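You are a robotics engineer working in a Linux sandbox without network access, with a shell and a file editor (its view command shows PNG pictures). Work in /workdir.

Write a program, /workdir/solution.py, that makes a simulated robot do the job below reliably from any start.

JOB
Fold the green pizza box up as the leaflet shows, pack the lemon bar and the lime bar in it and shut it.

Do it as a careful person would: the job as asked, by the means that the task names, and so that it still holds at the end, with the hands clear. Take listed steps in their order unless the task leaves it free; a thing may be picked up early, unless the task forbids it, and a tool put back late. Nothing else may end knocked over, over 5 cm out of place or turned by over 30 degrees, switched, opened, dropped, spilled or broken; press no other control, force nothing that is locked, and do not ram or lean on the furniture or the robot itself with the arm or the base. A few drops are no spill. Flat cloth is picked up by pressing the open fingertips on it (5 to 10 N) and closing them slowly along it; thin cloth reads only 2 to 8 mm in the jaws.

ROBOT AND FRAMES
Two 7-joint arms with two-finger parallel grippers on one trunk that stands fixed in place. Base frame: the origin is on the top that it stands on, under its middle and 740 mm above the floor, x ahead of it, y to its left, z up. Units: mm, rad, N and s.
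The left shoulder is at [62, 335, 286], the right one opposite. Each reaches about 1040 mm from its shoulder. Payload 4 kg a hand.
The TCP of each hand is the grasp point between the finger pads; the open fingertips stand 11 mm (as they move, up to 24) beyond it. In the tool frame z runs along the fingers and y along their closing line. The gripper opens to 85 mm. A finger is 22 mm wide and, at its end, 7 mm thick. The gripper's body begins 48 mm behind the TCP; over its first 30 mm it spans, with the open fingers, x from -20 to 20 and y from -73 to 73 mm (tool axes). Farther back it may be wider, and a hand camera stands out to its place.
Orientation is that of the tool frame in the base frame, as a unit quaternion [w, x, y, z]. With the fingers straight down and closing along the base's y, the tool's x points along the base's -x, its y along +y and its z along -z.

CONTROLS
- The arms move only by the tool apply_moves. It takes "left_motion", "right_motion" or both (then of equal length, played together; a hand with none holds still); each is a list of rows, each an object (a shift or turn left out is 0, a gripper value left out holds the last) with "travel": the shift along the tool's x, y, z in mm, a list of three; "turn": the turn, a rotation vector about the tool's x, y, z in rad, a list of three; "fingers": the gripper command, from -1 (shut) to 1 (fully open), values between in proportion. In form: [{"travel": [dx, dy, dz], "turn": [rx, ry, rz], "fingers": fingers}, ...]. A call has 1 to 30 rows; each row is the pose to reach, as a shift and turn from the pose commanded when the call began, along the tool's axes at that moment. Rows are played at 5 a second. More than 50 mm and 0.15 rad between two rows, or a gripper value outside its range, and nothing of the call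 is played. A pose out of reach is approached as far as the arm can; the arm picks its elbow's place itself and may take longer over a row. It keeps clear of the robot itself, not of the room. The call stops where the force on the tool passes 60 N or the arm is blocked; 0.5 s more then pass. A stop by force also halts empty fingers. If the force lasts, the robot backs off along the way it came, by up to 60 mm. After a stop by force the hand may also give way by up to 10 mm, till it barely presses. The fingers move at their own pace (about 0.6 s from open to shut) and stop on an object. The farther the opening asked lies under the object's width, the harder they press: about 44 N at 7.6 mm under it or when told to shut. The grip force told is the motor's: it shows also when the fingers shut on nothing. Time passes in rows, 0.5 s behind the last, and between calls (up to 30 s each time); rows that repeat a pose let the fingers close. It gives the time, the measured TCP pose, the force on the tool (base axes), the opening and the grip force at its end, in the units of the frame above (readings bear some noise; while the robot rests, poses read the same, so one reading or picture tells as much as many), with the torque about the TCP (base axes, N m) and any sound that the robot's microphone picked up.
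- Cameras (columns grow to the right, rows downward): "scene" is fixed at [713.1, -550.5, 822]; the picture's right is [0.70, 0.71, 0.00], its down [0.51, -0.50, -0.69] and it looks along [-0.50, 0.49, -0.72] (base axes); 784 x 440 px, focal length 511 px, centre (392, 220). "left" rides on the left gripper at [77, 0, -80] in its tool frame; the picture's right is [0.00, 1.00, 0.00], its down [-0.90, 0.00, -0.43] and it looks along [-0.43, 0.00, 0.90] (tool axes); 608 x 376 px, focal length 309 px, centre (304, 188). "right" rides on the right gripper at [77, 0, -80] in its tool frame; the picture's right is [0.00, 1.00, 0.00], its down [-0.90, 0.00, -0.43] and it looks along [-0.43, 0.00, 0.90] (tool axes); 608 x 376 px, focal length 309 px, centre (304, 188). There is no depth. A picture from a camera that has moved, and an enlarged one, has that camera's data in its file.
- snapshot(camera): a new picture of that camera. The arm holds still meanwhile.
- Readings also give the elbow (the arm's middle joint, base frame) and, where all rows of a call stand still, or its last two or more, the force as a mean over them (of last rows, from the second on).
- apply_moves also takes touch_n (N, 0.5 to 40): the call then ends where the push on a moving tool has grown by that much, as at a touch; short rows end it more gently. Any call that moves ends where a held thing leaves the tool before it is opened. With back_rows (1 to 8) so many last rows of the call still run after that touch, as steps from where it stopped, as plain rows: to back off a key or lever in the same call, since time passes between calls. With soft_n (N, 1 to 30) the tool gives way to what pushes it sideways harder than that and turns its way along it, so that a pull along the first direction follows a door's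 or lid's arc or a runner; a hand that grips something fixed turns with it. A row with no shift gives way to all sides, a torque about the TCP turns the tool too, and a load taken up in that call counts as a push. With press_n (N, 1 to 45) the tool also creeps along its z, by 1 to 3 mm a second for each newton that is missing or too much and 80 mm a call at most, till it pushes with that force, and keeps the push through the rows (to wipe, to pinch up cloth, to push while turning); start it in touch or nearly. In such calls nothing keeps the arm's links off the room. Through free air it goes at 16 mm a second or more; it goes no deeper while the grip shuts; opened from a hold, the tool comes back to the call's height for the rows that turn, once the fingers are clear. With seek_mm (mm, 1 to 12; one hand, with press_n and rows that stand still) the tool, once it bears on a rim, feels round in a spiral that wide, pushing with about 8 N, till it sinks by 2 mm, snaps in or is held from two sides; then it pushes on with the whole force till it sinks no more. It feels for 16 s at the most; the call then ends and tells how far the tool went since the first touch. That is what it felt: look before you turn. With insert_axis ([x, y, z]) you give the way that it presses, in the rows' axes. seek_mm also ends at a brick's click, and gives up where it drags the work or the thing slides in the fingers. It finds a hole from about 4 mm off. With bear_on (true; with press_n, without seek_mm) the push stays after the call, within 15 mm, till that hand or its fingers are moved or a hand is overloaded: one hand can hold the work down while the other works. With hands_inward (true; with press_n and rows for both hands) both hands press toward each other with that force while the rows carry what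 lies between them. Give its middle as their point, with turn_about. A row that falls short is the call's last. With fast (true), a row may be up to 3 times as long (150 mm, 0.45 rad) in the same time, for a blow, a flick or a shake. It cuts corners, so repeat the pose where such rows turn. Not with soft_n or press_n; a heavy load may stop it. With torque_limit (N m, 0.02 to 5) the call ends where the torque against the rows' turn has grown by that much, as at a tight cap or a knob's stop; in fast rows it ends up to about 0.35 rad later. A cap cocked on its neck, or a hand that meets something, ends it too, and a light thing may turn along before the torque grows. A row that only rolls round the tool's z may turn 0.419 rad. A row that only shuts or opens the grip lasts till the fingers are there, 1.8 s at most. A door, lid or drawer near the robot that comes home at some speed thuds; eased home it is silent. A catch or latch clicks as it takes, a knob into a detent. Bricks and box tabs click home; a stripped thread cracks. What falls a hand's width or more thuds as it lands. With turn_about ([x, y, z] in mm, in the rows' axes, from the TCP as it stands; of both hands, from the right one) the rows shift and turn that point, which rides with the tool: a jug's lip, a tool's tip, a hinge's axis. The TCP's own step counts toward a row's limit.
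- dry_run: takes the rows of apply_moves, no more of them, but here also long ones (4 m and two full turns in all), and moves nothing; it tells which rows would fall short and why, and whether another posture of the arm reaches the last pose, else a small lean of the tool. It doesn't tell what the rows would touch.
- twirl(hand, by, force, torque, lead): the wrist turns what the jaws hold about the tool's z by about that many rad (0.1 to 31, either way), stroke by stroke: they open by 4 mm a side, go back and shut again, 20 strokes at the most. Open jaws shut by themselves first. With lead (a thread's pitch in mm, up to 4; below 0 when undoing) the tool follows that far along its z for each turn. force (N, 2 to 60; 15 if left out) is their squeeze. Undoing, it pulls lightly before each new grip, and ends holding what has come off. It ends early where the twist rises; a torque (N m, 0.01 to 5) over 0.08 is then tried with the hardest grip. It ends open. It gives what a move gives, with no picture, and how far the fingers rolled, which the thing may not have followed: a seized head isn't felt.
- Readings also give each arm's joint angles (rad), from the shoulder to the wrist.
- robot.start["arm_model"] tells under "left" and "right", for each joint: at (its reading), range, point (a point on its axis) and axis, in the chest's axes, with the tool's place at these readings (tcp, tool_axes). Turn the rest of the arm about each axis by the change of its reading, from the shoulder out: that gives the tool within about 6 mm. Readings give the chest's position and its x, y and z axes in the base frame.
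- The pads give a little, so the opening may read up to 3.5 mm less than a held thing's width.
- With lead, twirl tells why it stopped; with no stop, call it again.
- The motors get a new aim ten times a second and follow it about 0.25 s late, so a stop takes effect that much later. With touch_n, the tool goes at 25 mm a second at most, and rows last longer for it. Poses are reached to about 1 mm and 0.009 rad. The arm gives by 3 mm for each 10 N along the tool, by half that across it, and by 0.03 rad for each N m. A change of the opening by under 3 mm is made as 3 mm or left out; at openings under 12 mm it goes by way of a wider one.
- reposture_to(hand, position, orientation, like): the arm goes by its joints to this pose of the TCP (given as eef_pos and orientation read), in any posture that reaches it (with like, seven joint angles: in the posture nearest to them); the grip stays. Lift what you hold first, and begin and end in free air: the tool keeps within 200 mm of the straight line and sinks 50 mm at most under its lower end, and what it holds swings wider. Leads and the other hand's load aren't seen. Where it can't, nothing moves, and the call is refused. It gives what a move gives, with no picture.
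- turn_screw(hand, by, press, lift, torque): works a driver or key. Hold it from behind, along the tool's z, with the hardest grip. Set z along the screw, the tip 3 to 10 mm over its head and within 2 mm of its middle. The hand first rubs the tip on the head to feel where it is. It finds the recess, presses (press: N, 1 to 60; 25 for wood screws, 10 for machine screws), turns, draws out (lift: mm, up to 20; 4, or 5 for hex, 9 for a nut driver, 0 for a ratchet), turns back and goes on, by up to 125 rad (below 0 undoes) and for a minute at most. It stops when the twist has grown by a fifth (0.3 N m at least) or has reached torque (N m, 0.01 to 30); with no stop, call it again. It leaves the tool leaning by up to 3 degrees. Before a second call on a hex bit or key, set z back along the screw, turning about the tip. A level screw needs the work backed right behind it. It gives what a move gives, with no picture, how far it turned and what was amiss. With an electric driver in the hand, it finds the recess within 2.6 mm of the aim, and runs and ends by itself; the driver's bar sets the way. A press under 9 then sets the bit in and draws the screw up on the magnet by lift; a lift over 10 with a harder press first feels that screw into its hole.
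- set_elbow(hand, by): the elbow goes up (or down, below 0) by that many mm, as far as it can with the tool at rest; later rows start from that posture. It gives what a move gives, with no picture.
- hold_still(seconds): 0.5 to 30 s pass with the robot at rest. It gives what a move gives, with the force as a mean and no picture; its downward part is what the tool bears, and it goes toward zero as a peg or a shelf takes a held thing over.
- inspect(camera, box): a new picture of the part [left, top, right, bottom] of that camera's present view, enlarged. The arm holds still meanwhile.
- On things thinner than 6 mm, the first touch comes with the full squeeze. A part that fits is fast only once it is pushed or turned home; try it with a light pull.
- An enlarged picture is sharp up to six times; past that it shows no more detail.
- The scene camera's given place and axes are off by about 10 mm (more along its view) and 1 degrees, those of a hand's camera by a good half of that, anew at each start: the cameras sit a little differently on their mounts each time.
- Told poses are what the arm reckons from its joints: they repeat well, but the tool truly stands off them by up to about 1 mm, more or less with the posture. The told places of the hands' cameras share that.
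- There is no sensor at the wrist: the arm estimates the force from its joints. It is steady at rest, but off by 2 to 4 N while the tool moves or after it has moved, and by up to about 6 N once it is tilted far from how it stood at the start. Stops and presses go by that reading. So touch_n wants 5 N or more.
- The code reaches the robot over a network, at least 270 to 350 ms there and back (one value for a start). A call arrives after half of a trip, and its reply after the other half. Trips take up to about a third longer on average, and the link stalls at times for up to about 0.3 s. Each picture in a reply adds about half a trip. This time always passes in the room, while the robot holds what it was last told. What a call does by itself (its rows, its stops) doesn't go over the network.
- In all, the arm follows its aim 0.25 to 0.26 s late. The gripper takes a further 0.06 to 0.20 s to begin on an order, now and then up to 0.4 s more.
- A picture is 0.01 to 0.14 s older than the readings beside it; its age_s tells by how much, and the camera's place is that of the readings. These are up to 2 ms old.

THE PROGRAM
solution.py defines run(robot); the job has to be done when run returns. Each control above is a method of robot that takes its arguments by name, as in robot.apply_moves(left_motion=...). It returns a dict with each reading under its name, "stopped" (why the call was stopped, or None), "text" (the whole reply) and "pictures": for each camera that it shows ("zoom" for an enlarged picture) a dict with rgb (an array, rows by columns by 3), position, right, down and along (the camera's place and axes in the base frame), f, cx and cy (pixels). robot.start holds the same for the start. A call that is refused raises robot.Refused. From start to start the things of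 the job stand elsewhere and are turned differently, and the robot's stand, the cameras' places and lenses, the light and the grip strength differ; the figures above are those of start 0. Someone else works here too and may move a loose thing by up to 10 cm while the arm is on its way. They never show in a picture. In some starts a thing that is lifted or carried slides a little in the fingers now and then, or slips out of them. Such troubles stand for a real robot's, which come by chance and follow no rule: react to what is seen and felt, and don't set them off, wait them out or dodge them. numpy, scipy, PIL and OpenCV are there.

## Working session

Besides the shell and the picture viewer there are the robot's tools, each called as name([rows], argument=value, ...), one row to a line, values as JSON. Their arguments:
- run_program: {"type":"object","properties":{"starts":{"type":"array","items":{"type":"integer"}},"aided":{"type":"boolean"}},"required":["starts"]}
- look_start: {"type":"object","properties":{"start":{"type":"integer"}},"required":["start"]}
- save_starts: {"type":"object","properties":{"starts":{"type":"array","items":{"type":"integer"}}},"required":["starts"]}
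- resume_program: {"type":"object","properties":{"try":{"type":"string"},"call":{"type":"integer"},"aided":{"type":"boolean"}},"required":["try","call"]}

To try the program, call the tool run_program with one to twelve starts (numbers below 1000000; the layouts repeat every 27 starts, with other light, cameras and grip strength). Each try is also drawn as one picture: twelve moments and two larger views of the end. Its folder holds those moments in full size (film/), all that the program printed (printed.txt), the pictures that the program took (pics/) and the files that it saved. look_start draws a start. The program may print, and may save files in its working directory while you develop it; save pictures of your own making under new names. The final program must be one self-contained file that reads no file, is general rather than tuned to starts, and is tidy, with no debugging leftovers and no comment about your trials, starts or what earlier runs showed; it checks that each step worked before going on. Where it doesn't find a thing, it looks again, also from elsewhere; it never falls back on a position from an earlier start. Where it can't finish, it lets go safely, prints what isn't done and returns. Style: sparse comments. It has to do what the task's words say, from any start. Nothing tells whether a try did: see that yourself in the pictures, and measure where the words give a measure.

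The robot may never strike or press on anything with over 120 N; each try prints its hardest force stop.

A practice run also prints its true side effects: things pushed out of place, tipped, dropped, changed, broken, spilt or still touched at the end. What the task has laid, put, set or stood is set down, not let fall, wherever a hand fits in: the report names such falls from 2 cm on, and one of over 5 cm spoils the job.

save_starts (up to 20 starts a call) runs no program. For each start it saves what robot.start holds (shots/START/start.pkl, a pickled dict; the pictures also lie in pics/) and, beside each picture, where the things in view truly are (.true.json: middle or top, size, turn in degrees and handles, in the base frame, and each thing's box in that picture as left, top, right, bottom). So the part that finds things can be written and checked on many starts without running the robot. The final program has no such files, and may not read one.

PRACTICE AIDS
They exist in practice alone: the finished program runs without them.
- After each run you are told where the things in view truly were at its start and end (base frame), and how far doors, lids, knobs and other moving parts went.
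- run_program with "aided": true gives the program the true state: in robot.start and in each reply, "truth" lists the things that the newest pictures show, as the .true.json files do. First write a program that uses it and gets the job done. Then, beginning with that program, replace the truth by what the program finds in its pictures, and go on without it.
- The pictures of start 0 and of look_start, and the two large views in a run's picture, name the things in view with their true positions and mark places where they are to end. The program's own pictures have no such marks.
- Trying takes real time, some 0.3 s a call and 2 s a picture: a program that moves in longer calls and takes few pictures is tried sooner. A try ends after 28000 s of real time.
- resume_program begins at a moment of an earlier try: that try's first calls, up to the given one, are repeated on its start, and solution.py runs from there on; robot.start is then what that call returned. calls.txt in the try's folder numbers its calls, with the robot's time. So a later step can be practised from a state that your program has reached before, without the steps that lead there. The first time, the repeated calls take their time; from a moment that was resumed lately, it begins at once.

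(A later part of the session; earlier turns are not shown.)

```bash
cd /workdir && cat src/f_pilot.py src/e_plan.py
```

```text
# ---------------------------------------------------------------- finding ways through the room

def polar(hand, pose):
    """Bearing and distance of the wrist from the shoulder, height, roll and lean: moves in these keep the joints in range."""
    _, wrist, roll, _ = arm_shape(hand, pose.p, pose.R)
    d = wrist - shoulder(hand)
    return np.r_[angle_of(d[0], d[1]), norm(d[:2]), pose.p[2], roll, stance(pose.R)[1]]


def polar_course(hand, corners):
    """Places and orientations of the rows that lead through polar corners."""
    course = []
    for a, b in zip(corners, corners[1:]):
        d, out = b - a, max(a[1], b[1]) + 120
        swing = np.radians(abs(d[0])) * out + abs(d[1]) + np.radians(norm(d[4:])) * WRIST
        n = int(np.ceil(max(np.hypot(swing, d[2]) / 44, (abs(d[0] + d[3]) + norm(d[4:])) / 7.6)))
        course += [a + d * k / n for k in range(1, n + 1)]
    course = np.array(course or corners[-1:])
    R = tool(course[:, 0] + course[:, 3], course[:, 4:])
    return np.c_[shoulder(hand)[:2] + toward(course[:, 0], course[:, 1]).T + WRIST * R[:, :2, 2], course[:, 2]], R


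def sweep(hand, a, b):
    return [Pose(p, R, b.w) for p, R in zip(*polar_course(hand, [polar(hand, a), polar(hand, b)]))]


def arrays(poses):
    return np.array([q.p for q in poses]), np.array([q.R for q in poses]), max(q.w for q in poses)


def bodies(hand, poses):
    return body(hand, *arrays(poses))


def perches(room, hand):
    """Poses well above the table from which a hand can look on or keep out of the way."""
    bearing, out, z, roll = np.mgrid[-108:109:12, 130:500:60, 240:331:90, -135:136:45].reshape(4, -1)
    p, R = np.c_[shoulder(hand)[:2] + toward(bearing, out).T, z], tool(bearing + roll)
    balls, radii, slack, _ = body(hand, p, R, 0)
    usable = (slack > 25) & ((room.gap(balls) - radii).min(1) > 30)
    return p[usable], R[usable], balls[usable], radii


class Flight:
    """A search for the legs that take the hands to their goals one at a time. A state gives each hand's polar place."""

    def __init__(self, pilot, start, goals, free, berth=0):
        self.pilot, self.movers, self.berth, self.chance = pilot, sorted({*goals, *free}), berth, np.random.default_rng(1)
        ends = start, {**start, **goals}
        self.w = {h: max(end[h].w for end in ends) for h in HANDS}
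        self.start, self.end = ({h: tuple(polar(h, end[h])) for h in HANDS} for end in ends)
        self.funnels = {h: [(end[h].p, np.maximum([[-30], [-150]], self.gaps(h, *arrays([end[h]])[:2], state) - 3))
                            for end, state in zip(ends, (self.start, self.end))] for h in HANDS}

    def body(self, hand, p, R):
        balls, radii, slack, _ = body(hand, p, R, self.w[hand])
        load = self.pilot.load.get(hand, np.zeros((0, 3)))
        return np.concatenate([balls, p[:, None] + load @ R.swapaxes(1, 2)], 1), np.r_[radii, np.zeros(len(load))], slack

    def gaps(self, hand, p, R, state):
        """Room between the arm and the things, and between the arms, at each pose; none where the joints can't take it."""
        balls, radii, slack = self.body(hand, p, R)
        other, sizes, _ = self.body(OTHER[hand], *polar_course(OTHER[hand], np.array([state[OTHER[hand]]])))
        apart = ball_gap(balls, radii + (8 + self.berth / 2) * (radii > 50), other, sizes + (8 + self.berth / 2) * (sizes > 50)) - 6
        gap = np.minimum(self.pilot.room.gap(balls), self.pilot.things.query(balls, distance_upper_bound=110)[0]) - radii
        return np.array([np.where(slack > -4, gap.min(1), -99), apart])

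    def leg(self, hand, state, goal, lifts):
        best, loaded = (np.inf, None), hand in self.pilot.load
        for lift in (None, *lifts):
            corners = np.array([state[hand], state[hand], goal, goal])
            corners[1:3, 2] = corners[1:3, 2] if lift is None else corners[:, 2].max() + lift
            p, R = polar_course(hand, corners)
            cost = 0.08 * len(p) + 0.3 * cramped(hand, p, R).sum() + loaded * p[:, 2].max() / 80
            if cost < best[0]:
                gaps = self.gaps(hand, p, R, state)
                least = np.min([np.minimum(6, gap + norm(p - end) / [[20], [8]]) for end, gap in self.funnels[hand]], 0)
                cost += (np.clip(1 - gaps.min(0) / (16 if loaded else 35), 0, 1) ** 2).sum() if (gaps > least).all() else np.inf
                best = min(best, (cost, (hand, p, R)), key=first)
        return best

    def legs(self, a, b, lifts=()):
        options = []
        for order in itertools.permutations(h for h in HANDS if a[h] != b[h]):
            state, total, legs = dict(a), 0, []
            for hand in order:
                cost, leg = self.leg(hand, state, b[hand], lifts) if total < np.inf else (total, None)
                state[hand], total, legs = b[hand], total + cost, legs + [leg]
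            options.append((total, legs))
        return min(options, key=first)

    def wander(self, state):
        hand = self.chance.choice(self.movers)
        corners = np.array([self.start[hand], self.end[hand], state[hand]])
        via = corners[self.chance.integers(3, size=6), range(6)] + self.chance.normal(0, [22, 110, 0, 25, 3, 3])
        via[2] = self.chance.choice([90, 120, 160, 200] if hand in self.pilot.load else [HOVER, HOVER, 240, 330, 400])
        return {**state, hand: tuple(via)}

    def search(self):
        """Tries the direct courses; if they are blocked or tight, grows chains of random states from both ends."""
        best, trees = self.legs(self.start, self.end, (0, 30, 60, 110, 180)), ([[self.start]], [[self.end]])
        for k in range(1500):
            if best[0] < 7 + k / 25:
                break
            grown, other = trees[k % 2], trees[1 - k % 2]
            chain = min((grown[i] for i in self.chance.integers(len(grown), size=2)), key=len)
            chain = chain + [self.wander(chain[-1])]
            if self.legs(*chain[-2:])[0] < np.inf:
                grown.append(chain)
                for far in (other[0], other[self.chance.integers(len(other))]):
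                    if self.legs(chain[-1], far[-1])[0] < np.inf:
                        states = (chain + far[::-1])[::-1 if k % 2 else 1]
                        costs, legs = zip(*map(self.legs, states, states[1:]))
                        best = min(best, (sum(costs), sum(legs, [])), key=first)
        if best[0] == np.inf:
            raise NoWay("there is no clear way for the hands")
        return best[1]


class Pilot:
    """Moves the hands between the things; load holds the points of a carried bar in the tool frame."""

    def __init__(self, arms, room):
        self.arms, self.room, self.things, self.load = arms, room, None, {}
        self.perches = {h: perches(room, h) for h in HANDS}

    def perch(self, hand, sight=None, busy=(), elsewhere=False):
        """A pose near the present one, or elsewhere, that sees the points of sight and is clear of the other hand's busy poses."""
        p, R, balls, radii = self.perches[hand]
        now = self.arms.aim[hand]
        roll = arm_shape(hand, p, R)[2] - arm_shape(hand, now.p, now.R)[2]
        cost = (norm(p - now.p) + 3 * abs(roll)) / 2500 + 0.8 * cramped(hand, p, R) + np.maximum(-SIDE[hand] * p[:, 1], 0) / 200
        cost += elsewhere * 1.5 * np.exp(-(norm(p - now.p) + 2 * abs(roll)) / 150)
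        if sight is None:
            cost += abs(SIDE[hand] * p[:, 1] - 520) / 300 + abs(p[:, 0] - 380) / 600 - p[:, 2] / 600
        else:
            seen = ((sight - p[:, None]) @ R - LENS) @ turn([0, -LENS_TILT, 0])
            up, across = seen[..., 0] / seen[..., 2], seen[..., 1] / seen[..., 2]
            cost += p[:, 2] / 900 - 2 * ((abs(across) < 0.92) & (up < 0.57) & (up > -0.15)).mean(1)
        other, best = bodies(OTHER[hand], busy)[:2] if busy else None, (np.inf, 0)
        for k in np.argsort(cost):
            if cost[k] > best[0]:
                break
            best = min(best, (cost[k] + (3 * strain(ball_gap(balls[k], radii, *other).min() - 10, 70) if busy else 0), k))
        if best[0] == np.inf:
            raise NoWay("one hand finds no place clear of the other")
        return Pose(p[best[1]], R[best[1]], now.w if hand in self.load else 0)

    def bring(self, goals, free=HANDS):
        """Takes the hands to their goals; free hands may be sent out of the way, or aside to be untwisted."""
        self.fly(goals, free)
        twisted = [h for h in goals if h in free and self.arms.twisted(h)]
        if twisted:
            self.fly({h: self.perch(h) for h in free}, free)
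            for h in twisted:
                self.arms.reposture(h, self.arms.aim[h])
            self.fly(goals, free)

    def fly(self, goals, free):
        """The elbows stray on the way; where the robot finds the arms too close, they are given a wider berth."""
        for berth in (0, 25, 50, 75):
            if self.follow(Flight(self, self.arms.aim, goals, free, berth).search(), goals):
                return
        raise NoWay("the arms are in each other's way")

    def follow(self, legs, goals):
        widths = {h: q.w for h, q in {**self.arms.aim, **goals}.items()}
        legs = [(h, [Pose(*row, widths[h]) for row in zip(p, R)]) for h, p, R in legs]
        while legs:
            batch = dict([legs.pop(0)])
            if legs and legs[0][0] not in batch and self.apart(dict([*batch.items(), legs[0]])):
                batch.update([legs.pop(0)])
            batch = evened(batch)
            for k in range(0, max(map(len, batch.values())), 28):
                rows = {h: r[k:k + 28] for h, r in batch.items()}
                if not self.arms.reaches(rows):
                    self.mend_elbows(30)
                    if not self.arms.reaches(rows):
                        return False
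                self.arms.must(rows, 48, carrying=bool(self.load))
            self.mend_elbows(80)
        self.arms.settle(goals)
        return True

    def mend_elbows(self, slack):
        for hand in HANDS:
            if hand not in self.load:
                self.arms.mend_elbow(hand, slack)

    @staticmethod
    def apart(rows):
        left, right = (bodies(h, evened(rows)[h]) for h in HANDS)
        gaps = ball_gap(*left[:2], *right[:2])
        return gaps.min() > min(45, gaps[0] - 3, gaps[-1] - 3)


class Hand:
    """One hand in its part of a step; it takes and gives poses in the box's frame."""

    def __init__(self, arms, name, way, spot, confirm_box):
        self.arms, self.name, self.at, self.spot, self.confirm_box = arms, name, way.at, spot, confirm_box

    def placed(self, poses):
        return [q.placed(self.spot) for q in poses]

    def go(self, step, *poses):
        self.arms.must({self.name: self.placed(poses)}, step)

    def together(self, other, step, poses, other_poses):
        self.arms.must({self.name: self.placed(poses), other.name: self.placed(other_poses)}, step)

    def touch(self, force, step, *poses):
        """Whether the hand met that force on its way."""
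        return self.arms.play({self.name: between([self.arms.aim[self.name], *self.placed(poses)], step)}, touch_n=force) is not None

    def pose(self):
        p, R, w = self.arms.pose(self.name)
        return Pose(unplace(p, self.spot), yaw(-self.spot[2]) @ R, self.arms.aim[self.name].w)

    def force(self):
        return self.arms.force(self.name) @ yaw(self.spot[2])

    def ease_onto(self, pose, depth):
        rows = between([self.arms.aim[self.name], *self.placed([pose.raised(7)])], 28)
        self.arms.must({self.name: rows + between(self.placed([pose.raised(7), pose.raised(-depth)]), 6)}, 30)

    def hold(self, force):
        self.ease_onto(self.at, 6)
        self.arms.bear_on(self.name, force)
        self.confirm_box()

    def feel_table(self, at):
        """The height to ask for so that the fingertip just clears the table, felt on the card."""
        self.ease_onto(at(CARD), 4.5)
        return self.pose().p[2] - at(CARD - 0.4).p[2] + 0.2

    def push(self, at, force):
        """How deep to aim for that force."""
        idle, outward, depth = self.force(), at(0).p - at(1).p, 7.0
        for _ in range(4):
            self.go(6, at(depth))
            lack = force - (self.force() - idle) @ outward
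            depth += np.clip(lack / 1.5, 0, 6)
            if lack < 3:
                break
        return depth

    def pinch(self):
        self.go(25, self.at)
        self.arms.grip(self.name, 1)


# ---------------------------------------------------------------- planning: where the box has to lie, and which hand does what

def strain(margin, easy):
    return np.where(margin < 0, np.inf, 1.5 * np.clip(1 - margin / easy, 0, 1) ** 2)


def body(hand, p, R, w):
    """Balls of the hand and its arm, their radii, the slack of the joints and the roll of the last."""
    shape = hand_balls(w)
    elbow, wrist, roll, slack = arm_shape(hand, p, R)
    arm, radii = arm_balls(hand, elbow, wrist)
    return np.concatenate([p[..., None, :] + shape[:, :3] @ R.swapaxes(-1, -2), arm], -2), np.r_[shape[:, 3], radii], slack, roll


def box_gap(room, shapes, spots):
    """Room round the box at each spot; below zero also where it would hang too far over the table's edge."""
    points = np.unique(np.round(np.vstack([box_points(shape, 30, filled=False) for shape in shapes])), axis=0)
    gap = room.support(spots) - 60
    for flat in (True, False):
        chosen, at = points[(points[:, 2] < 4) == flat], np.flatnonzero(gap > -20)
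        if len(chosen):
            gap[at] = np.minimum(gap[at], room.gap(place_all(chosen, spots[at]), flat).min(1, initial=99) - 5)
    return gap


def placed_all(way, spots):
    p, R = np.array([q.p for q in way.poses]), np.array([q.R for q in way.poses])
    return place_all(p, spots), yaw(spots[:, 2])[:, None] @ R


def way_cost(room, hand, way, spots):
    p, R = placed_all(way, spots)
    _, _, roll, slack = arm_shape(hand, p, R)
    cost = way.cost + room.shunned[hand, id(way.at)] + strain(np.where(np.ptp(roll, axis=1) < 180, slack.min(1), -1), 35)
    if way.footing:
        cost += strain(room.support(place_all(np.array(way.footing, float), spots)).min(1) - 14, 20)
    at = np.flatnonzero(cost < np.inf)
    balls, radii, _, _ = body(hand, p[at], R[at], max(q.w for q in way.poses))
    cost[at] += strain((room.gap(balls) - radii).min((1, 2)) - 4, 25)
    return cost


def arms_gap(roles, spots):
    """Room between the two arms, down to the barrels of the hands."""
    balls, radii = [], np.r_[[57] * 8, 45, 45]
    for (hand, way), k in zip(roles.items(), in_step(*roles.values())):
        p, R = placed_all(way, spots)
        barrel = np.stack([p - 215 * R[..., 2], p - 120 * R[..., 2]], -2)
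        balls.append(np.concatenate([arm_balls(hand, *arm_shape(hand, p, R)[:2])[0], barrel], -2)[:, k].astype(np.float32))
    return ball_gap(balls[0], radii, balls[1], radii).min(1)


def in_step(a, b):
    k = np.arange(max(len(a.poses), len(b.poses)))
    return np.minimum(k, len(a.poses) - 1), np.minimum(k, len(b.poses) - 1)


def pairings(step):
    """(cost, index, index) of the ways in which the two hands keep clear of each other."""
    if not hasattr(step, "pairs"):
        balls = [[balls_of(way.poses) for way in part] for part in step.parts]
        step.pairs = []
        for (i, a), (j, b) in itertools.product(*map(enumerate, step.parts)):
            if abs(a.line - b.line) < 120:
                k, m = in_step(a, b)
                gap = ball_gap(balls[0][i][0][k], balls[0][i][1], balls[1][j][0][m], balls[1][j][1]).min()
                if gap > 2:
                    step.pairs.append((float(strain(gap, 16)) + ((a.line - b.line) / 80) ** 2, i, j))
        step.pairs.sort(key=lambda pair: pair[0] + step.parts[0][pair[1]].cost + step.parts[1][pair[2]].cost)
    return step.pairs


def cast(room, step, spots):
    """The least cost of a step with the box at each spot, and the hands and ways that give it."""
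    total, roles = strain(box_gap(room, step.shapes, spots), 15), [None] * len(spots)
    at = np.flatnonzero(total < np.inf)
    best, chosen, options = np.full(len(at), np.inf), np.zeros(len(at), int), []
    cost_of = functools.cache(lambda hand, part, i: way_cost(room, hand, step.parts[part][i], spots[at]))
    pairs = pairings(step) if len(step.parts) > 1 else [(0, i, None) for i in range(len(step.parts[0]))]
    for (cost, i, j), hand in itertools.product(pairs if len(at) else [], HANDS):
        own, option = cost_of(hand, 0, i) + cost, {hand: step.parts[0][i]}
        if j is not None and (own < best).any():
            option[OTHER[hand]] = step.parts[1][j]
            own += cost_of(OTHER[hand], 1, j)
            near = np.flatnonzero(own < best)
            if len(near):
                own[near] += 2.5 * strain(arms_gap(option, spots[at[near]]), 55)
        if len(option) == len(step.parts):
            chosen[own < best], best = len(options), np.minimum(own, best)
            options.append(option)
    total[at] += best
    for s, k in zip(at[best < np.inf], chosen[best < np.inf]):
        roles[s] = options[k]
    return total, roles


def bar_gap(points, spot):
    local = unplace(points, spot)
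    return norm(np.maximum(abs(local) - BAR * [0.5, 0.5, 1], 0))


def moved(a, b):
    return norm(a[..., :2] - b[..., :2]) + 2 * abs(wrap(a[..., 2] - b[..., 2], 180))


def drag_courses(room, angles, start, end):
    """(cost, spots) of the best few clear courses for the box, straight or by way of a third spot."""
    chance, n = np.random.default_rng(1), int(moved(start, end) / 24) + 2
    vias = np.r_[[(start + end) / 2], start + chance.random((80, 3)) * (end - start) + chance.normal(0, [20, 20, 8], (80, 3))]
    courses = np.r_[np.linspace(start, vias, n), np.linspace(vias, end, n)[1:]].swapaxes(0, 1)
    gaps = box_gap(room, [angles], courses.reshape(-1, 3)).reshape(len(vias), -1)
    costs = (moved(start, vias) + moved(vias, end)) / 140 + 2 * strain(gaps.clip(0), 15).mean(1)
    return sorted([(cost, spots) for cost, spots, gap in zip(costs, courses, gaps) if gap.min() > min(0, gap[0] - 1)], key=first)[:4]


def shift_cost(a, b):
    d = a[..., None, :] - b
    return 3 + norm(d[..., :2]) / 120 + abs(wrap(d[..., 2])) / 30


class Plan:
    """The cost of every step at every station of a grid, and of all that is left from there on."""

    def __init__(self, room, spot, order):
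        grid = np.mgrid[60:361:15, -330:331:22, -60:61:12].reshape(3, -1).T + np.array([0, 0, round(spot[2] / 180) * 180.0])
        grid = grid[box_gap(room, [SHUT_BOX], grid) > 0]
        casts, self.leeway = {}, {}
        for step in itertools.chain(*order):
            for self.leeway[step] in LEEWAYS:
                casts[step] = cast(room.eased(self.leeway[step]), step, grid)
                if np.isfinite(casts[step][0]).sum() >= 5:
                    break
        useful = np.min([cost for cost, _ in casts.values()], 0) < np.inf
        self.room, self.order, self.stations, self.ruled_out = room, order, grid[useful], []
        self.own = {step: cost[useful] for step, (cost, _) in casts.items()}
        self.roles = {step: list(itertools.compress(roles, useful)) for step, (_, roles) in casts.items()}

    def reckon(self, bars):
        """Bars that lie in a step's way add to its cost, for they have to be put aside."""
        self.known, self.cost = {}, {}
        for step, own in self.own.items():
            at = np.flatnonzero(own < np.inf)
            self.cost[step] = own.copy()
            self.cost[step][at] += self.hindrance(step, self.stations[at], bars)

    def hindrance(self, step, spots, bars):
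        points = place_all(box_points(step.shapes[0], 40, filled=False), spots)
        failures = sum(6.0 * (norm(spots - spot) < 45) for failed, spot in self.ruled_out if failed is step)
        return failures + sum(0.6 * (bar_gap(points, bar).min(1) < 25) for bar in bars)

    def pending(self, left):
        return next(([step for step in stage if step in left] for stage in self.order if left.intersection(stage)), [])

    def ahead(self, left):
        """Cost of the steps that are left, for each station where the next of them may be done."""
        if not left:
            return np.zeros(len(self.stations))
        if left not in self.known:
            self.known[left] = np.min([self.cost[step] + self.onward(left - {step}, self.stations) for step in self.pending(left)], 0)
        return self.known[left]

    def onward(self, left, spots):
        """The same with the box at any spot, from where it may be shifted first."""
        if not left:
            return np.zeros(len(spots))
        ahead = self.ahead(left)
        good = np.argsort(ahead)[:250]
        nearest = cKDTree(self.stations / [15, 22, 12]).query(spots / [15, 22, 12], distance_upper_bound=0.9)[1]
        return np.minimum(np.r_[ahead, np.inf][nearest], (shift_cost(spots, self.stations[good]) + ahead[good]).min(1, initial=np.inf))

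    def choices(self, left, spot, bars, movable):
        """(cost, step, station or None for here, roles) for what to do next, the best first."""
        found = []
        for step in self.pending(left):
            cost, roles = cast(self.room.eased(self.leeway[step]), step, spot[None])
            cost = cost + self.hindrance(step, spot[None], bars) + np.minimum(self.onward(left - {step}, spot[None]), 1e3)
            found.append((cost[0], step, None, roles[0]))
            if movable:
                cost = self.cost[step] + shift_cost(spot, self.stations) + np.minimum(self.onward(left - {step}, self.stations), 1e3)
                found += [(cost[k], step, self.stations[k], self.roles[step][k]) for k in np.argsort(cost)[:60]]
        return sorted((choice for choice in found if choice[0] < np.inf), key=first)
```

```bash
cd /workdir && cat ed.py && cat t_aid.py && cat st.sh && cat sm.py && grep -n "carrying" src/*.py
```

```text
def sub(f,a,b,n=1):
    f='src/'+{'a':'a_geom','b':'b_vision','c':'c_arms','d':'d_jobs','e':'e_plan','f':'f_pilot','g':'g_job'}[f]+'.py' if len(f)==1 else f
    s=open(f).read(); assert s.count(a)>=1,(f,a); assert n==0 or s.count(a)==1,('many',f,a); open(f,'w').write(s.replace(a,b))
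def span(f,a,b,new):
    f='src/'+{'a':'a_geom','b':'b_vision','c':'c_arms','d':'d_jobs','e':'e_plan','f':'f_pilot','g':'g_job'}[f]+'.py' if len(f)==1 else f
    s=open(f).read(); i=s.index(a); j=s.index(b,i); open(f,'w').write(s[:i]+new+s[j:])


# ---- dev patch: logs, saved views, truth
import pickle, time, traceback
OVERRIDE = False
LOG, SHOTS, OTHERS = [], [], {}
NAMES = {'left side': ('side', -1), 'right side': ('side', 1), 'back wall': 'back', 'front wall': 'front', 'wall top': 'rim', 'inner wall': 'inner', 'lid': 'lid', 'lid flap': 'flap',
         'left lid wing': ('wing', -1), 'right lid wing': ('wing', 1), 'left back ear': ('ear', -1, 1), 'right back ear': ('ear', 1, 1), 'left front ear': ('ear', -1, -1), 'right front ear': ('ear', 1, -1)}
TRUTH = dict(angles={}, bars={}, spot=None, tilt={})
def short(k): return k if isinstance(k, str) else k[0][0] + ''.join('-+'[v > 0] for v in k[1:])
def label(st): return type(st).__name__ + (' ' + short(st.panel) if hasattr(st, 'panel') else '')
def I(v): return ' '.join(str(int(round(x))) for x in v)
def absorb(r):
    old = dict(TRUTH['angles']), TRUTH['spot'], dict(TRUTH['bars']); o = []
    for t in r.get('truth') or []:
        n = t['name']
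        if n == 'green pizza box': TRUTH['spot'] = np.r_[t['centre'][:2], wrap(t['yaw'] - 90) + 90]; TRUTH['tilt']['box'] = t.get('tilt')
        elif n[16:] in NAMES and 'now' in t: TRUTH['angles'][NAMES[n[16:]]] = t['now']
        elif not n.startswith('green pizza') and not n.endswith(' bar'):
            c = np.array(t['centre'][:2]); was = OTHERS.setdefault(n, c)
            if norm(c - was) > 2.5: o.append(f'MOVED {n}({I(c - was)})'); OTHERS[n] = c
        elif n.endswith(' bar') and n[:-4] in BARS: TRUTH['bars'][n[:-4]] = np.r_[t['centre'][:2], wrap(t['yaw'] - 90, 180)]; TRUTH['tilt'][n] = (t.get('tilt'), t['centre'][2])
    o += [f'{short(k)}={v:.0f}' for k, v in TRUTH['angles'].items() if abs(v - old[0].get(k, 0)) > 0.9]
    if TRUTH['spot'] is not None and (old[1] is None or moved(old[1], TRUTH['spot']) > 0.9): o.append(f"box({I(TRUTH['spot'])})")
    o += [f"{k}({I(v)}){TRUTH['tilt'][k + ' bar']}" for k, v in TRUTH['bars'].items() if k not in old[2] or moved(old[2][k], v) > 1.5]
    return ' '.join(o)
class Spy:
    def __init__(s, robot): s.r, s.start, s.Refused, s.n = robot, robot.start, robot.Refused, 0; absorb(robot.start)
    def __getattr__(s, name):
        def call(**k):
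            r = getattr(s.r, name)(**k); s.n += 1; t = absorb(r)
            if name == 'dry_run':
                if 'short by' in r['text']: LOG.append('  #dry ' + r['text'][:200].replace('\n', ' '))
                return r
            o = f"  #{s.n} {r.get('time', 0):.0f}s {name[:5]}"
            if name != 'snapshot':
                for h in HANDS:
                    m = k.get(h + '_motion')
                    o += f" |{h[0]}" + (f"*{len(m)} p({I(r[h + '_eef_pos'])}) w{r[h + '_gripper_width']:.0f}/{r[h + '_gripper_force']:.0f}" if m else '') + f" F({I(r[h + '_contact_force'])})"
                o += ' ' + ' '.join(l[:150] for l in r['text'].split('\n') if l and not l.startswith(('time', 'left_', 'right_', 'chest', 'pictures', 'left joints', 'right joints', 'stops so')))
            if name != 'snapshot' or t: LOG.append(o + (' T: ' + t if t else ''))
            return r
        return call
def spy_on(cls, name, f):
    g = getattr(cls, name)
    def h(self, *a, **k):
        LOG.append(f(self, *a, **k)); flush(); return g(self, *a, **k)
    setattr(cls, name, h)
def flush():
    open('log.txt', 'w').write('\n'.join(LOG) + '\n'); pickle.dump(SHOTS, open('shots.pkl', 'wb'))
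def wayinfo(w):
    q = w.poses[1]; hd, ln = stance(q.R); return f'({I(q.p)}) h{hd:.0f} l({I(ln)})'
spy_on(Job, 'do', lambda s, st, roles: f"DO {'LEEWAY ' * (s.room.leeway > 0)}{label(st)} try{s.tries[st]} box({I(s.spot)}) " + ' '.join(f'{h}:{wayinfo(w)}' for h, w in roles.items()))
spy_on(Job, 'drag', lambda s, h, w, sp: f'DRAG {"LEEWAY " * (s.room.leeway > 0)}{h} {wayinfo(w)} ({I(sp[0])})->({I(sp[-1])}) n{len(sp)}')
spy_on(Job, 'carry', lambda s, n, h, i, k, g, f: f'CARRY {n} {h} {i}/{k} ({I(s.bars[n])})->({I(g())})')
spy_on(Job, 'recover', lambda s, t: f'TROUBLE {t} @' + '<'.join(f.name for f in traceback.extract_tb(t.__traceback__)[::-1][:5]))
spy_on(Job, 'stand_back', lambda s, p, e: f'STANDBACK {e} {s.sought}')
_mend = Arms.mend_elbow
def mend(self, h, slack):
    dev = lambda: norm(arm_shape(h, *self.aim[h][:2])[0] - self.last[h + '_elbow']); a = dev(); _mend(self, h, slack)
    if a > slack: LOG.append(f'  MEND {h} {a:.0f}->{dev():.0f}')
Arms.mend_elbow = mend
_search = Flight.search
def search(self):
    if self.berth: LOG.append(f'BERTH {self.berth}')
    return _search(self)
Flight.search = search
_shoot = Job.shoot
def shoot(self, hands=HANDS):
    V = _shoot(self, hands)
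    SHOTS.append(dict(call=self.arms.robot.n, last={k: v for k, v in self.arms.last.items() if k not in ('pictures', 'truth')}, told=[(v.told, v.f, v.centre) for v in V],
                      mounts=self.mounts.errors.copy(), trust=self.mounts.trust.copy(), spot=self.spot, angles=dict(self.angles), bars=dict(self.bars), by=traceback.extract_stack()[-2].name,
                      step=getattr(self, 'watching', None), truth=pickle.loads(pickle.dumps(TRUTH))))
    return V
Job.shoot = shoot
_map_room = Job.map_room
def map_room(self, views):
    _map_room(self, views)
    pickle.dump(dict(height=self.room.height, table=self.room.table, spot=self.spot, bars=self.bars), open('room.pkl', 'wb')); LOG.append(f'ROOM box({I(self.spot)}) ' + ' '.join(f'{k}({I(v)})' for k, v in self.bars.items()) + f' table({I(self.room.table.ravel())})')
Job.map_room = map_room
_fit, FITS = fit_box, []
def fit_box(*a, **k):
    f = _fit(*a, **k); FITS.append(f); del FITS[:-1]; return f
_study = study
def study(*a):
    f = _study(*a); LOG.append(f'  ~ ({I(f.spot)}) sh{f.share:.2f} d{f.doubt:.1f} ' + ' '.join(f'{short(k)}={f.angles[k]:.0f}±{f.blur[k]:.0f}' for k in a[-1])); return f
_confirm = Job.confirm_box
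def confirm(self):
    try: _confirm(self)
    finally: f = FITS[-1]; LOG.append(f'  ~ confirm {np.round(f.spot - self.spot, 1)} sh{f.share:.2f} d{f.doubt:.1f}')
Job.confirm_box = confirm
_look = Job.look
def look(self, step=Step()):
    self.watching = label(step) if type(step) is not Step else None
    _look(self, step)
    o = 'SEE ' + (label(step) + ' ' + ' '.join(f'{short(k)}={self.angles.get(k, 0):.0f}' for k in step.watch) if self.watching else '')
    if TRUTH['spot'] is not None:
        o += f" err({np.round(self.spot - TRUTH['spot'], 1)}) " + ' '.join(f'{short(k)}:{self.angles.get(k, 0) - v:+.0f}' for k, v in TRUTH['angles'].items() if abs(self.angles.get(k, 0) - v) > 6)
    LOG.append(o if self.watching else '  ' + o); self.watching = None
Job.look = look
_run = run
def run(robot):
    t = time.time()
    try: _run(Spy(robot))
    except Exception: LOG.append(traceback.format_exc()); print(traceback.format_exc(limit=-2)[-300:])
    finally: LOG.append(f'END real {time.time() - t:.0f}s'); flush()
_plan = Plan.__init__
def plan_init(self, *a):
    _plan(self, *a); LOG.append('PLAN ' + ' '.join(f'{label(s)}:{np.isfinite(c).sum()}' + f'/LEEWAY{self.leeway[s]}' * (self.leeway[s] > 0) for s, c in self.own.items()))
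Plan.__init__ = plan_init
#!/bin/bash
# st.sh list1 list2 : stub on two cores
python3 stub.py $1 > o1.txt 2>&1 & python3 stub.py $2 > o2.txt 2>&1; wait; cat o1.txt o2.txt | grep -v '^The box\|^Not done' | cut -c1-${3:-520}
import sys,re
for f in ('o1.txt','o2.txt'):
  for l in open(f):
    l=l.strip()
    if l.startswith('Stopped'): print(l[:100])
    elif l[:1].isdigit(): print(l.split()[0], 'drags',l.count('drag'),'carry',l.count('carry'),' '.join(re.findall(r'!![^<|]{0,40}',l)[:2]), l.split('|')[-1])
src/c_arms.py:47:    def play(self, rows, carrying=False, **options):
src/c_arms.py:64:                if "held thing" not in why or carrying:
src/c_arms.py:73:    def must(self, ways, step=30, carrying=False):
src/c_arms.py:75:        why = self.play({h: between([self.aim[h], *way], step) for h, way in ways.items()}, carrying)
src/f_pilot.py:182:                self.arms.must(rows, 48, carrying=bool(self.load))
src/g_job.py:373:        arms.must({hand: [arms.aim[hand].raised(18)]}, 10, carrying=True)
src/g_job.py:379:        """The legs for carrying a bar, found before it is touched."""
src/g_job.py:392:        arms.must({hand: [pose.raised(16)]}, 15, carrying=True)
src/g_job.py:393:        arms.play({hand: between([arms.aim[hand], pose], 4)}, carrying=True, touch_n=6)
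```

```bash
cd /workdir && cat src/a_geom.py
```

```text
"""Folds the green pizza box, packs the lemon bar and the lime bar in it and shuts it."""
import collections
import contextlib
import copy
import functools
import itertools
import re
from typing import NamedTuple

import cv2
import numpy as np
from scipy import linalg, ndimage, optimize
from scipy.spatial import cKDTree
from scipy.spatial.transform import Rotation

HANDS = ("left", "right")
SIDE = {"left": 1, "right": -1}
OTHER = {"left": "right", "right": "left"}
UP = np.array([0.0, 0.0, 1.0])


class Trouble(Exception):
    pass


class NoWay(Trouble):
    pass


class NoRoom(Trouble):
    pass


class DeadEnd(Trouble):
    pass


# ---------------------------------------------------------------- geometry (mm, degrees)

def sin(a):
    return np.sin(np.radians(a))


def cos(a):
    return np.cos(np.radians(a))


def first(items):
    return items[0]


def angle_of(x, y):
    return np.degrees(np.arctan2(y, x))


def toward(heading, length):
    return length * np.array([cos(heading), sin(heading)])


def wrap(a, period=360):
    return (a + period / 2) % period - period / 2


def norm(v):
    return np.sqrt(np.einsum("...i,...i->...", v, v))


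def turn(v):
    return Rotation.from_rotvec(np.radians(np.reshape(v, (-1, 3)))).as_matrix().reshape(np.shape(v) + (3,))


def turn_of(R):
    return np.degrees(Rotation.from_matrix(R).as_rotvec())


def yaw(a):
    return turn(np.multiply.outer(a, UP))


def tool(heading, lean=(0, 0)):
    """Fingers down, camera toward the heading, wrist leaning toward the vector lean."""
    return turn(np.asarray(lean, float) @ [[0, 1, 0], [-1, 0, 0]]) @ yaw(heading) @ np.diag([1.0, -1.0, -1.0])


def stance(R):
    """Heading and lean of tool orientations."""
    back = -R[..., 2]
    x = R[..., 0] - (back + UP) * (R[..., 2, 0] / (1 + back[..., 2]))[..., None]
    flat = norm(back[..., :2]) + 1e-9
    return angle_of(x[..., 0], x[..., 1]), back[..., :2] * (angle_of(back[..., 2], flat) / flat)[..., None]


class Pose(NamedTuple):
    p: np.ndarray
    R: np.ndarray
    w: float = 0.0

    def raised(self, dz):
        return self._replace(p=self.p + dz * UP)

    def opened(self, w):
        return self._replace(w=w)

    def placed(self, spot):
        """From the frame of a thing at spot (x, y, yaw) into the base frame."""
        return Pose(place(self.p, spot), yaw(spot[2]) @ self.R, self.w)

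    def mirrored(self, sx):
        M = np.diag([sx, 1, 1])
        return Pose(M @ self.p, M @ self.R @ np.diag([1, sx, 1]), self.w)


def place(points, spot):
    return np.asarray(points, float) @ yaw(spot[2]).T + [spot[0], spot[1], 0]


def place_all(points, spots):
    moved = points.reshape(-1, 3) @ yaw(spots[:, 2]).swapaxes(1, 2) + (spots * [1, 1, 0])[:, None]
    return moved.reshape(len(spots), *points.shape)


def unplace(points, spot):
    return (np.asarray(points, float) - [spot[0], spot[1], 0]) @ yaw(spot[2])


def between(poses, step, twist=8.0):
    """Rows that lead in straight lines from the first pose through the others."""
    rows = []
    for a, b in zip(poses, poses[1:]):
        d = turn_of(a.R.T @ b.R)
        n = max(1, int(np.ceil(max(norm(b.p - a.p) / step, norm(d) / twist) - 1e-6)))
        rows += [Pose(a.p + (b.p - a.p) * k / n, a.R @ turn(d * k / n), b.w) for k in range(1, n + 1)]
    return rows


# ---------------------------------------------------------------- the robot's shape

UPPER_ARM, FOREARM, WRIST = 420.8, 314.4, 309.5
LENS = np.array([77.0, 0.0, -80.0])
LENS_TILT = 25.6


def shoulder(hand):
    return np.array([62.0, 335.0 * SIDE[hand], 286.0])


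def tip_reach(w):
    return np.sqrt(57.5 ** 2 - (w / 2 - 5.5) ** 2) - 33


def tip_at(x, y, z, R, edge=0.0, w=0.0):
    """Pose with the fingertip (or its edge along the tool's x) over x, y and its lowest corner at height z."""
    t = tip_reach(w)
    corners = np.array([[a, b, t] for a in (-11, 11) for b in (-w / 2 - 6.5, w / 2 + 6.5)]) @ R.T
    p = np.array([x, y, 0.0]) - R @ [edge, 0, t]
    p[2] = z - corners[:, 2].min()
    return Pose(p, R, w)


def lens_at(point, heading):
    """Pose with the hand camera at point, looking straight down."""
    R = tool(heading) @ turn([0, LENS_TILT, 0])
    return Pose(np.asarray(point, float) - R @ LENS, R)


def hand_balls(w):
    """Balls (x, y, z, radius) that fill the hand, in the tool frame; the first four are the pads."""
    t, half = tip_reach(w), w / 2
    paired = [(0, half + 1, t - 11, 11), (0, half + 4, t - 27, 12), (0, half + 9, t - 49, 19),
              (0, 27 + 0.6 * half, -43, 19), (0, 44 + 0.24 * half, -63, 19), (-33, 14, -105, 24), (54, 28, -161, 21)]
    single = [(0, 0, -58, 20), (78, 0, -91, 20), (52, 0, -105, 14), (54, 0, -161, 21), (0, 0, -104, 42)]
    single += [(0, 0, z, 45) for z in range(-135, -311, -35)]
    return np.array([(x, s * y, z, r) for x, y, z, r in paired for s in (-1, 1)] + single, float)


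def balls_of(poses):
    """Centres (pose, ball, xyz) and radii of the hand's balls."""
    return np.array([hand_balls(q.w)[:, :3] @ q.R.T + q.p for q in poses]), hand_balls(0)[:, 3]


def arm_shape(hand, p, R):
    """Elbow and wrist with the elbow up, the roll of the last joint, and the slack to the arm's limits."""
    wrist = p - WRIST * R[..., 2]
    d = wrist - shoulder(hand)
    far, out, bearing = norm(d), norm(d[..., :2]), angle_of(d[..., 0], d[..., 1])
    bend = np.clip((UPPER_ARM ** 2 + far ** 2 - FOREARM ** 2) / (2 * UPPER_ARM * far), -1, 1)
    rise = angle_of(out, d[..., 2]) + np.degrees(np.arccos(bend))
    elbow = shoulder(hand) + UPPER_ARM * np.stack([cos(rise) * cos(bearing), cos(rise) * sin(bearing), sin(rise)], -1)
    nod = np.degrees(np.arccos(np.clip(((wrist - elbow) * R[..., 2]).sum(-1) / FOREARM, -1, 1)))
    roll = wrap(stance(R)[0] - bearing)
    # The robot keeps its knuckles off the columns as if the jaws were always open.
    knuckles = np.minimum(*(column_gap(p + R @ [0, y, -63]) for y in (-52, 52))) - 23
    slack = np.minimum.reduce([far - 245, 725 - far, out - 90, 2 * (112 - nod), 168 - abs(roll), 2 * (168 - abs(bearing)), 3 * knuckles])
    return elbow, wrist, roll, slack


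def cramped(hand, p, R):
    """Whether the upper arm is upright or tipped back; on the way there the arm may twist into another posture."""
    elbow, wrist = (point[..., :2] - shoulder(hand)[:2] for point in arm_shape(hand, p, R)[:2])
    return (elbow * wrist).sum(-1) < 40 * norm(wrist)


def arm_balls(hand, elbow, wrist):
    top = shoulder(hand)
    centres = [top + (elbow - top) * k for k in (0.37, 0.58, 0.79, 1.0)] + [elbow + (wrist - elbow) * k for k in (0.25, 0.5, 0.75, 1.0)]
    return np.stack(centres, -2), np.full(8, 55.0)


def joints_for(hand, pose):
    elbow, wrist, roll, _ = arm_shape(hand, pose.p, pose.R)
    d = wrist - shoulder(hand)
    bearing = angle_of(d[0], d[1])
    out = np.array([cos(bearing), sin(bearing), 0])
    slopes = [angle_of(v[2], v @ out) % 360 for v in (elbow - shoulder(hand), wrist - elbow, pose.R[:, 2])]
    slopes[0] = wrap(slopes[0])
    return np.radians([-SIDE[hand] * bearing, slopes[0], 0, slopes[1] - slopes[0], 0, slopes[2] - slopes[1], -SIDE[hand] * roll])


def ball_gap(a, ra, b, rb):
    return (norm(a[..., :, None, :] - b[..., None, :, :]) - ra[:, None] - rb).min((-1, -2))


def column_gap(P):
    x, y, z = P[..., 0], abs(P[..., 1]), P[..., 2]
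    return np.hypot(np.hypot(x - 60, y - 330), np.maximum(z - 286, 0)) - np.interp(z, [200, 250], [52, 63])


def trunk_gap(P):
    """Distance from points to the mast and the arms' columns."""
    x, y, z = P[..., 0], abs(P[..., 1]), P[..., 2]
    foot = np.hypot(np.maximum(np.hypot(x + 5, y) - 48, 0), np.maximum(z - 120, 0))
    bracket = norm(np.maximum(np.stack([abs(x + 30) - 100, y - 25, abs(z - 83) - 13], -1), 0))
    k = np.clip((-0.29 * (x + 5) + 0.957 * (z - 95)), 0, 900)
    pole = norm(np.stack([x + 5 + 0.29 * k, y, z - 95 - 0.957 * k], -1)) - 30
    return np.minimum.reduce([foot, bracket, pole, column_gap(P)])


# ---------------------------------------------------------------- the box
# Box frame: origin under the middle of the floor, y toward the lid. Outlines are those of the flat blank.

CARD = 3.0
SIDE_X, END_Y, WALL, LID_X, LID_LENGTH, FLAP = 76.5, 81.5, 51.0, 72.0, 152.5, 43.0
FLAP_Y = END_Y + WALL + LID_LENGTH
BAR = np.array([109.0, 49.0, 19.0])


def both_halves(half):
    return [(-x, y) for x, y in half[::-1]] + half


def panel_table():
    """name: (parent, outline); the hinge is the outline's closing edge."""
    table = {
        "floor": (None, [(-76.5, -81.5), (76.5, -81.5), (76.5, 81.5), (-76.5, 81.5)]),
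        "front": ("floor", both_halves([(77, -132.5), (77, -81.5)])),
        "rim": ("front", both_halves([(73, -139.8), (73, -132.5)])),
        "inner": ("rim", both_halves([(25, -188), (27, -191.2), (57, -191.2), (59, -188), (71, -188), (73, -139.8)])),
        "back": ("floor", both_halves([(76.5, 132.5), (76.5, 81.5)])),
        "lid": ("back", both_halves([(72, 285), (72, 132.5)])),
        "flap": ("lid", both_halves([(56, 328), (67.5, 285)])),
    }
    for sx in (-1, 1):
        table["side", sx] = ("floor", [(sx * x, y) for x, y in [(76.5, -78), (127.5, -78), (127.5, 78), (76.5, 78)]])
        wing = [(72, 139), (90, 147), (104, 161), (112, 175), (115, 187), (115, 263), (72, 279)]
        table["wing", sx] = ("lid", [(sx * x, y) for x, y in wing])
        for sy in (-1, 1):
            ear = [(79.5, 78), (79.5, 137), (115.5, 137), (125.5, 117), (125.5, 78)]
            table["ear", sx, sy] = (("side", sx), [(sx * x, sy * y) for x, y in ear])
    return {name: (parent, np.array([(x, y, CARD / 2) for x, y in outline])) for name, (parent, outline) in table.items()}


PANELS = panel_table()


def folded(angles):
    """name: (R, t) that takes the flat panel to its place in the box frame."""
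    moves = {"floor": (np.eye(3), np.zeros(3))}
    for name, (parent, outline) in PANELS.items():
        if parent:
            axis = (outline[-1] - outline[0]) / norm(outline[-1] - outline[0])
            axis *= np.sign(np.cross(axis, outline.mean(0) - outline[0])[2])
            R = turn(axis * angles.get(name, 0))
            Rp, tp = moves[parent]
            moves[name] = (Rp @ R, Rp @ (outline[0] - R @ outline[0]) + tp)
    return moves


def inside(outline, P):
    a, b = outline[:, :2], np.roll(outline[:, :2], -1, 0)
    x, y = P[..., 0, None], P[..., 1, None]
    spans = (a[:, 1] > y) != (b[:, 1] > y)
    return (spans & (x < a[:, 0] + (y - a[:, 1]) * (b[:, 0] - a[:, 0]) / (b[:, 1] - a[:, 1] + 1e-9))).sum(-1) % 2 == 1


def along_edge(a, b, step, ends=0.0):
    n = max(1, int(round(norm(b - a) / step)))
    return a + (b - a) * (np.arange(n)[:, None] + ends) / n


def box_points(angles, step=12.0, names=None, filled=True):
    points = []
    for name, (R, t) in folded(angles).items():
        if names is None or name in names:
            outline = PANELS[name][1]
            flat = [along_edge(a, b, step) for a, b in zip(outline, np.roll(outline, -1, 0))]
            if filled:
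                lo, hi = outline.min(0), outline.max(0)
                grid = np.mgrid[lo[0] + step / 2:hi[0]:step, lo[1] + step / 2:hi[1]:step, CARD / 2:CARD:CARD].reshape(3, -1).T
                flat.append(grid[inside(outline, grid)])
            points.append(np.vstack(flat) @ R.T + t)
    return np.vstack(points)
```

```bash
cd /workdir && for r in runs/09[0-4]_* runs/08[5-9]_*; do [ -f $r/log.txt ] && awk -v R=$(basename $r) '/^CARRY/{c=$0; n=0} /held thing/{ if (c!="" && n<40) print R, substr($0,1,260)} {n++} /^DO|^DRAG/{c=""}' $r/log.txt; done | head -40
```

```text
091_start113   #86 225s apply |l*3 p(271 -172 27) w45/2 F(0 0 0) |r F(-1 1 0) stopped in row 3 (left hand): the held thing left the tool; the commanded pose is now the measured one
091_start140   #72 211s apply |l*5 p(-40 -179 45) w44/2 F(1 -1 0) |r F(-1 0 -2) stopped in row 5 (left hand): the held thing left the tool; the commanded pose is now the measured one T: lemon(-39 -180 -60)(1, 21.0)
091_start140 TROUBLE stopped in row 5 (left hand): the held thing left the tool; the commanded pose is now the measured one @must<follow<carry<h<park
092_start108   #607 872s apply |l F(0 1 1) |r*4 p(314 17 30) w45/2 F(0 -2 -1) stopped in row 4 (right hand): the held thing left the tool; the commanded pose is now the measured one
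092_start113   #160 291s apply |l*3 p(268 -172 27) w45/1 F(0 0 1) |r F(-1 -1 0) stopped in row 3 (left hand): the held thing left the tool; the commanded pose is now the measured one
092_start125   #267 471s apply |l*3 p(192 -196 27) w45/1 F(1 0 0) |r F(0 1 1) stopped in row 3 (left hand): the held thing left the tool; the commanded pose is now the measured one
092_start125   #493 873s apply |l*3 p(200 -321 27) w39/10 F(0 1 0) |r F(1 0 2) stopped in row 3 (left hand): the held thing left the tool; the commanded pose is now the measured one
092_start132   #220 380s apply |l F(-2 -1 1) |r*4 p(240 280 27) w46/2 F(1 1 2) stopped in row 4 (right hand): the held thing left the tool; the commanded pose is now the measured one
092_start132   #498 826s apply |l F(-2 -1 -1) |r*16 p(166 111 93) w45/2 F(-1 -1 -2) stopped in row 6 (right hand): the held thing left the tool; the commanded pose is now the measured one T: lime(166 111 -74)(1, 70.0)
092_start132 TROUBLE stopped in row 6 (right hand): the held thing left the tool; the commanded pose is now the measured one @must<follow<carry<h<pack
092_start132   #518 851s apply |l F(-1 0 0) |r*3 p(124 128 28) w45/1 F(-3 1 -2) stopped in row 3 (right hand): the held thing left the tool; the commanded pose is now the measured one
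092_start132   #591 931s apply |l F(-2 0 0) |r*4 p(241 279 29) w45/1 F(-3 0 -1) stopped in row 4 (right hand): the held thing left the tool; the commanded pose is now the measured one
092_start132   #606 956s apply |l*3 p(243 280 29) w46/4 F(-2 0 -1) |r F(-3 -1 0) stopped in row 3 (left hand): the held thing left the tool; the commanded pose is now the measured one
094_start108   #351 673s apply |l F(0 1 -2) |r*4 p(306 39 31) w45/2 F(1 -1 0) stopped in row 4 (right hand): the held thing left the tool; the commanded pose is now the measured one
094_start124   #76 175s apply |l*3 p(110 -249 27) w45/1 F(-1 0 0) |r F(0 2 -1) stopped in row 3 (left hand): the held thing left the tool; the commanded pose is now the measured one T: lemon(111 -255 -78)(0, 10.0)
094_start124   #88 190s apply |l*9 p(92 -218 66) w44/2 F(0 0 -3) |r F(0 2 -1) stopped in row 3 (left hand): the held thing left the tool; the commanded pose is now the measured one T: lemon(91 -223 -70)(18, 43.0)
094_start124 TROUBLE stopped in row 3 (left hand): the held thing left the tool; the commanded pose is now the measured one @must<follow<carry<h<park
094_start124   #122 240s apply |l*8 p(261 57 356) w0/20 F(-1 -1 -1) |r*8 p(112 -216 62) w45/1 F(0 2 -1) stopped in row 2 (right hand): the held thing left the tool; the commanded pose is now the measured one T: lemon(114 -222 -87)(8, 39.0)
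094_start124 TROUBLE stopped in row 2 (right hand): the held thing left the tool; the commanded pose is now the measured one @must<follow<carry<h<park
094_start124   #159 299s apply |l*28 p(103 -236 57) w45/1 F(1 0 -2) |r*28 p(455 -183 400) w0/20 F(-1 1 0) stopped in row 3 (left hand): the held thing left the tool; the commanded pose is now the measured one T: lemon(103 -242 -57)(7, 34.0)
094_start124 TROUBLE stopped in row 3 (left hand): the held thing left the tool; the commanded pose is now the measured one @must<follow<carry<h<park
094_start124   #226 416s apply |l*4 p(-57 -256 30) w43/3 F(0 -2 2) |r F(0 1 1) stopped in row 4 (left hand): the held thing left the tool; the commanded pose is now the measured one
094_start125   #433 836s apply |l*3 p(244 -281 27) w45/2 F(2 0 0) |r F(0 -1 0) stopped in row 3 (left hand): the held thing left the tool; the commanded pose is now the measured one
085_start59   #86 261s apply |l*4 p(-40 -201 31) w45/1 F(0 0 -1) |r F(1 -1 -1) stopped in row 4 (left hand): the held thing left the tool; the commanded pose is now the measured one
085_start59   #109 309s apply |l*2 p(275 -172 45) w44/0 F(-2 0 0) |r F(1 -1 0) stopped in row 2 (left hand): the held thing left the tool; the commanded pose is now the measured one
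085_start59 TROUBLE stopped in row 2 (left hand): the held thing left the tool; the commanded pose is now the measured one @must<carry<h<park<make_room
085_start66   #335 736s apply |l F(1 0 -2) |r*4 p(224 41 30) w45/2 F(0 0 3) stopped in row 4 (right hand): the held thing left the tool; the commanded pose is now the measured one
085_start70   #60 171s apply |l*4 p(-60 -238 28) w45/1 F(-1 -1 -2) |r F(-1 -2 0) stopped in row 4 (left hand): the held thing left the tool; the commanded pose is now the measured one
085_start71   #418 977s apply |l*3 p(44 -146 27) w47/7 F(0 0 -2) |r F(0 -1 -1) stopped in row 3 (left hand): the held thing left the tool; the commanded pose is now the measured one
085_start71   #438 1012s apply |l*3 p(243 -261 27) w47/2 F(0 0 -1) |r F(-1 -1 0) stopped in row 3 (left hand): the held thing left the tool; the commanded pose is now the measured one
086_start59   #80 231s apply |l*3 p(19 -178 29) w45/1 F(-2 1 0) |r F(2 0 -2) stopped in row 3 (left hand): the held thing left the tool; the commanded pose is now the measured one T: lemon(19 -181 84)(0, 10.0)
086_start59   #105 271s apply |l F(-2 0 -1) |r*2 p(274 -172 45) w47/0 F(1 -1 -2) stopped in row 2 (right hand): the held thing left the tool; the commanded pose is now the measured one
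086_start59 TROUBLE stopped in row 2 (right hand): the held thing left the tool; the commanded pose is now the measured one @must<carry<h<park<make_room
086_start59   #128 314s apply |l*2 p(274 -173 47) w44/0 F(-2 0 -1) |r F(2 -1 -1) stopped in row 2 (left hand): the held thing left the tool; the commanded pose is now the measured one T: lime(273 -172 -9)(0, 10.0)
086_start59 TROUBLE stopped in row 2 (left hand): the held thing left the tool; the commanded pose is now the measured one @must<carry<h<park<make_room
086_start61   #171 431s apply |l F(2 0 0) |r*4 p(-41 160 28) w44/2 F(-2 -2 0) stopped in row 4 (right hand): the held thing left the tool; the commanded pose is now the measured one
086_start66   #266 592s apply |l F(0 0 0) |r*4 p(220 321 28) w45/2 F(0 1 2) stopped in row 4 (right hand): the held thing left the tool; the commanded pose is now the measured one
086_start70   #137 347s apply |l*4 p(270 -209 29) w45/1 F(0 0 0) |r F(0 0 0) stopped in row 4 (left hand): the held thing left the tool; the commanded pose is now the measured one T: lime(265 -212 31)(0, 10.0)
086_start70   #601 1395s apply |l F(-1 -2 0) |r*3 p(320 -340 28) w45/0 F(0 -3 2) stopped in row 3 (right hand): the held thing left the tool; the commanded pose is now the measured one T: lime(317 -342 31)(0, 10.0)
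086_start71   #283 635s apply |l*3 p(240 -261 26) w45/2 F(-1 0 0) |r F(0 -1 0) stopped in row 3 (left hand): the held thing left the tool; the commanded pose is now the measured one
```

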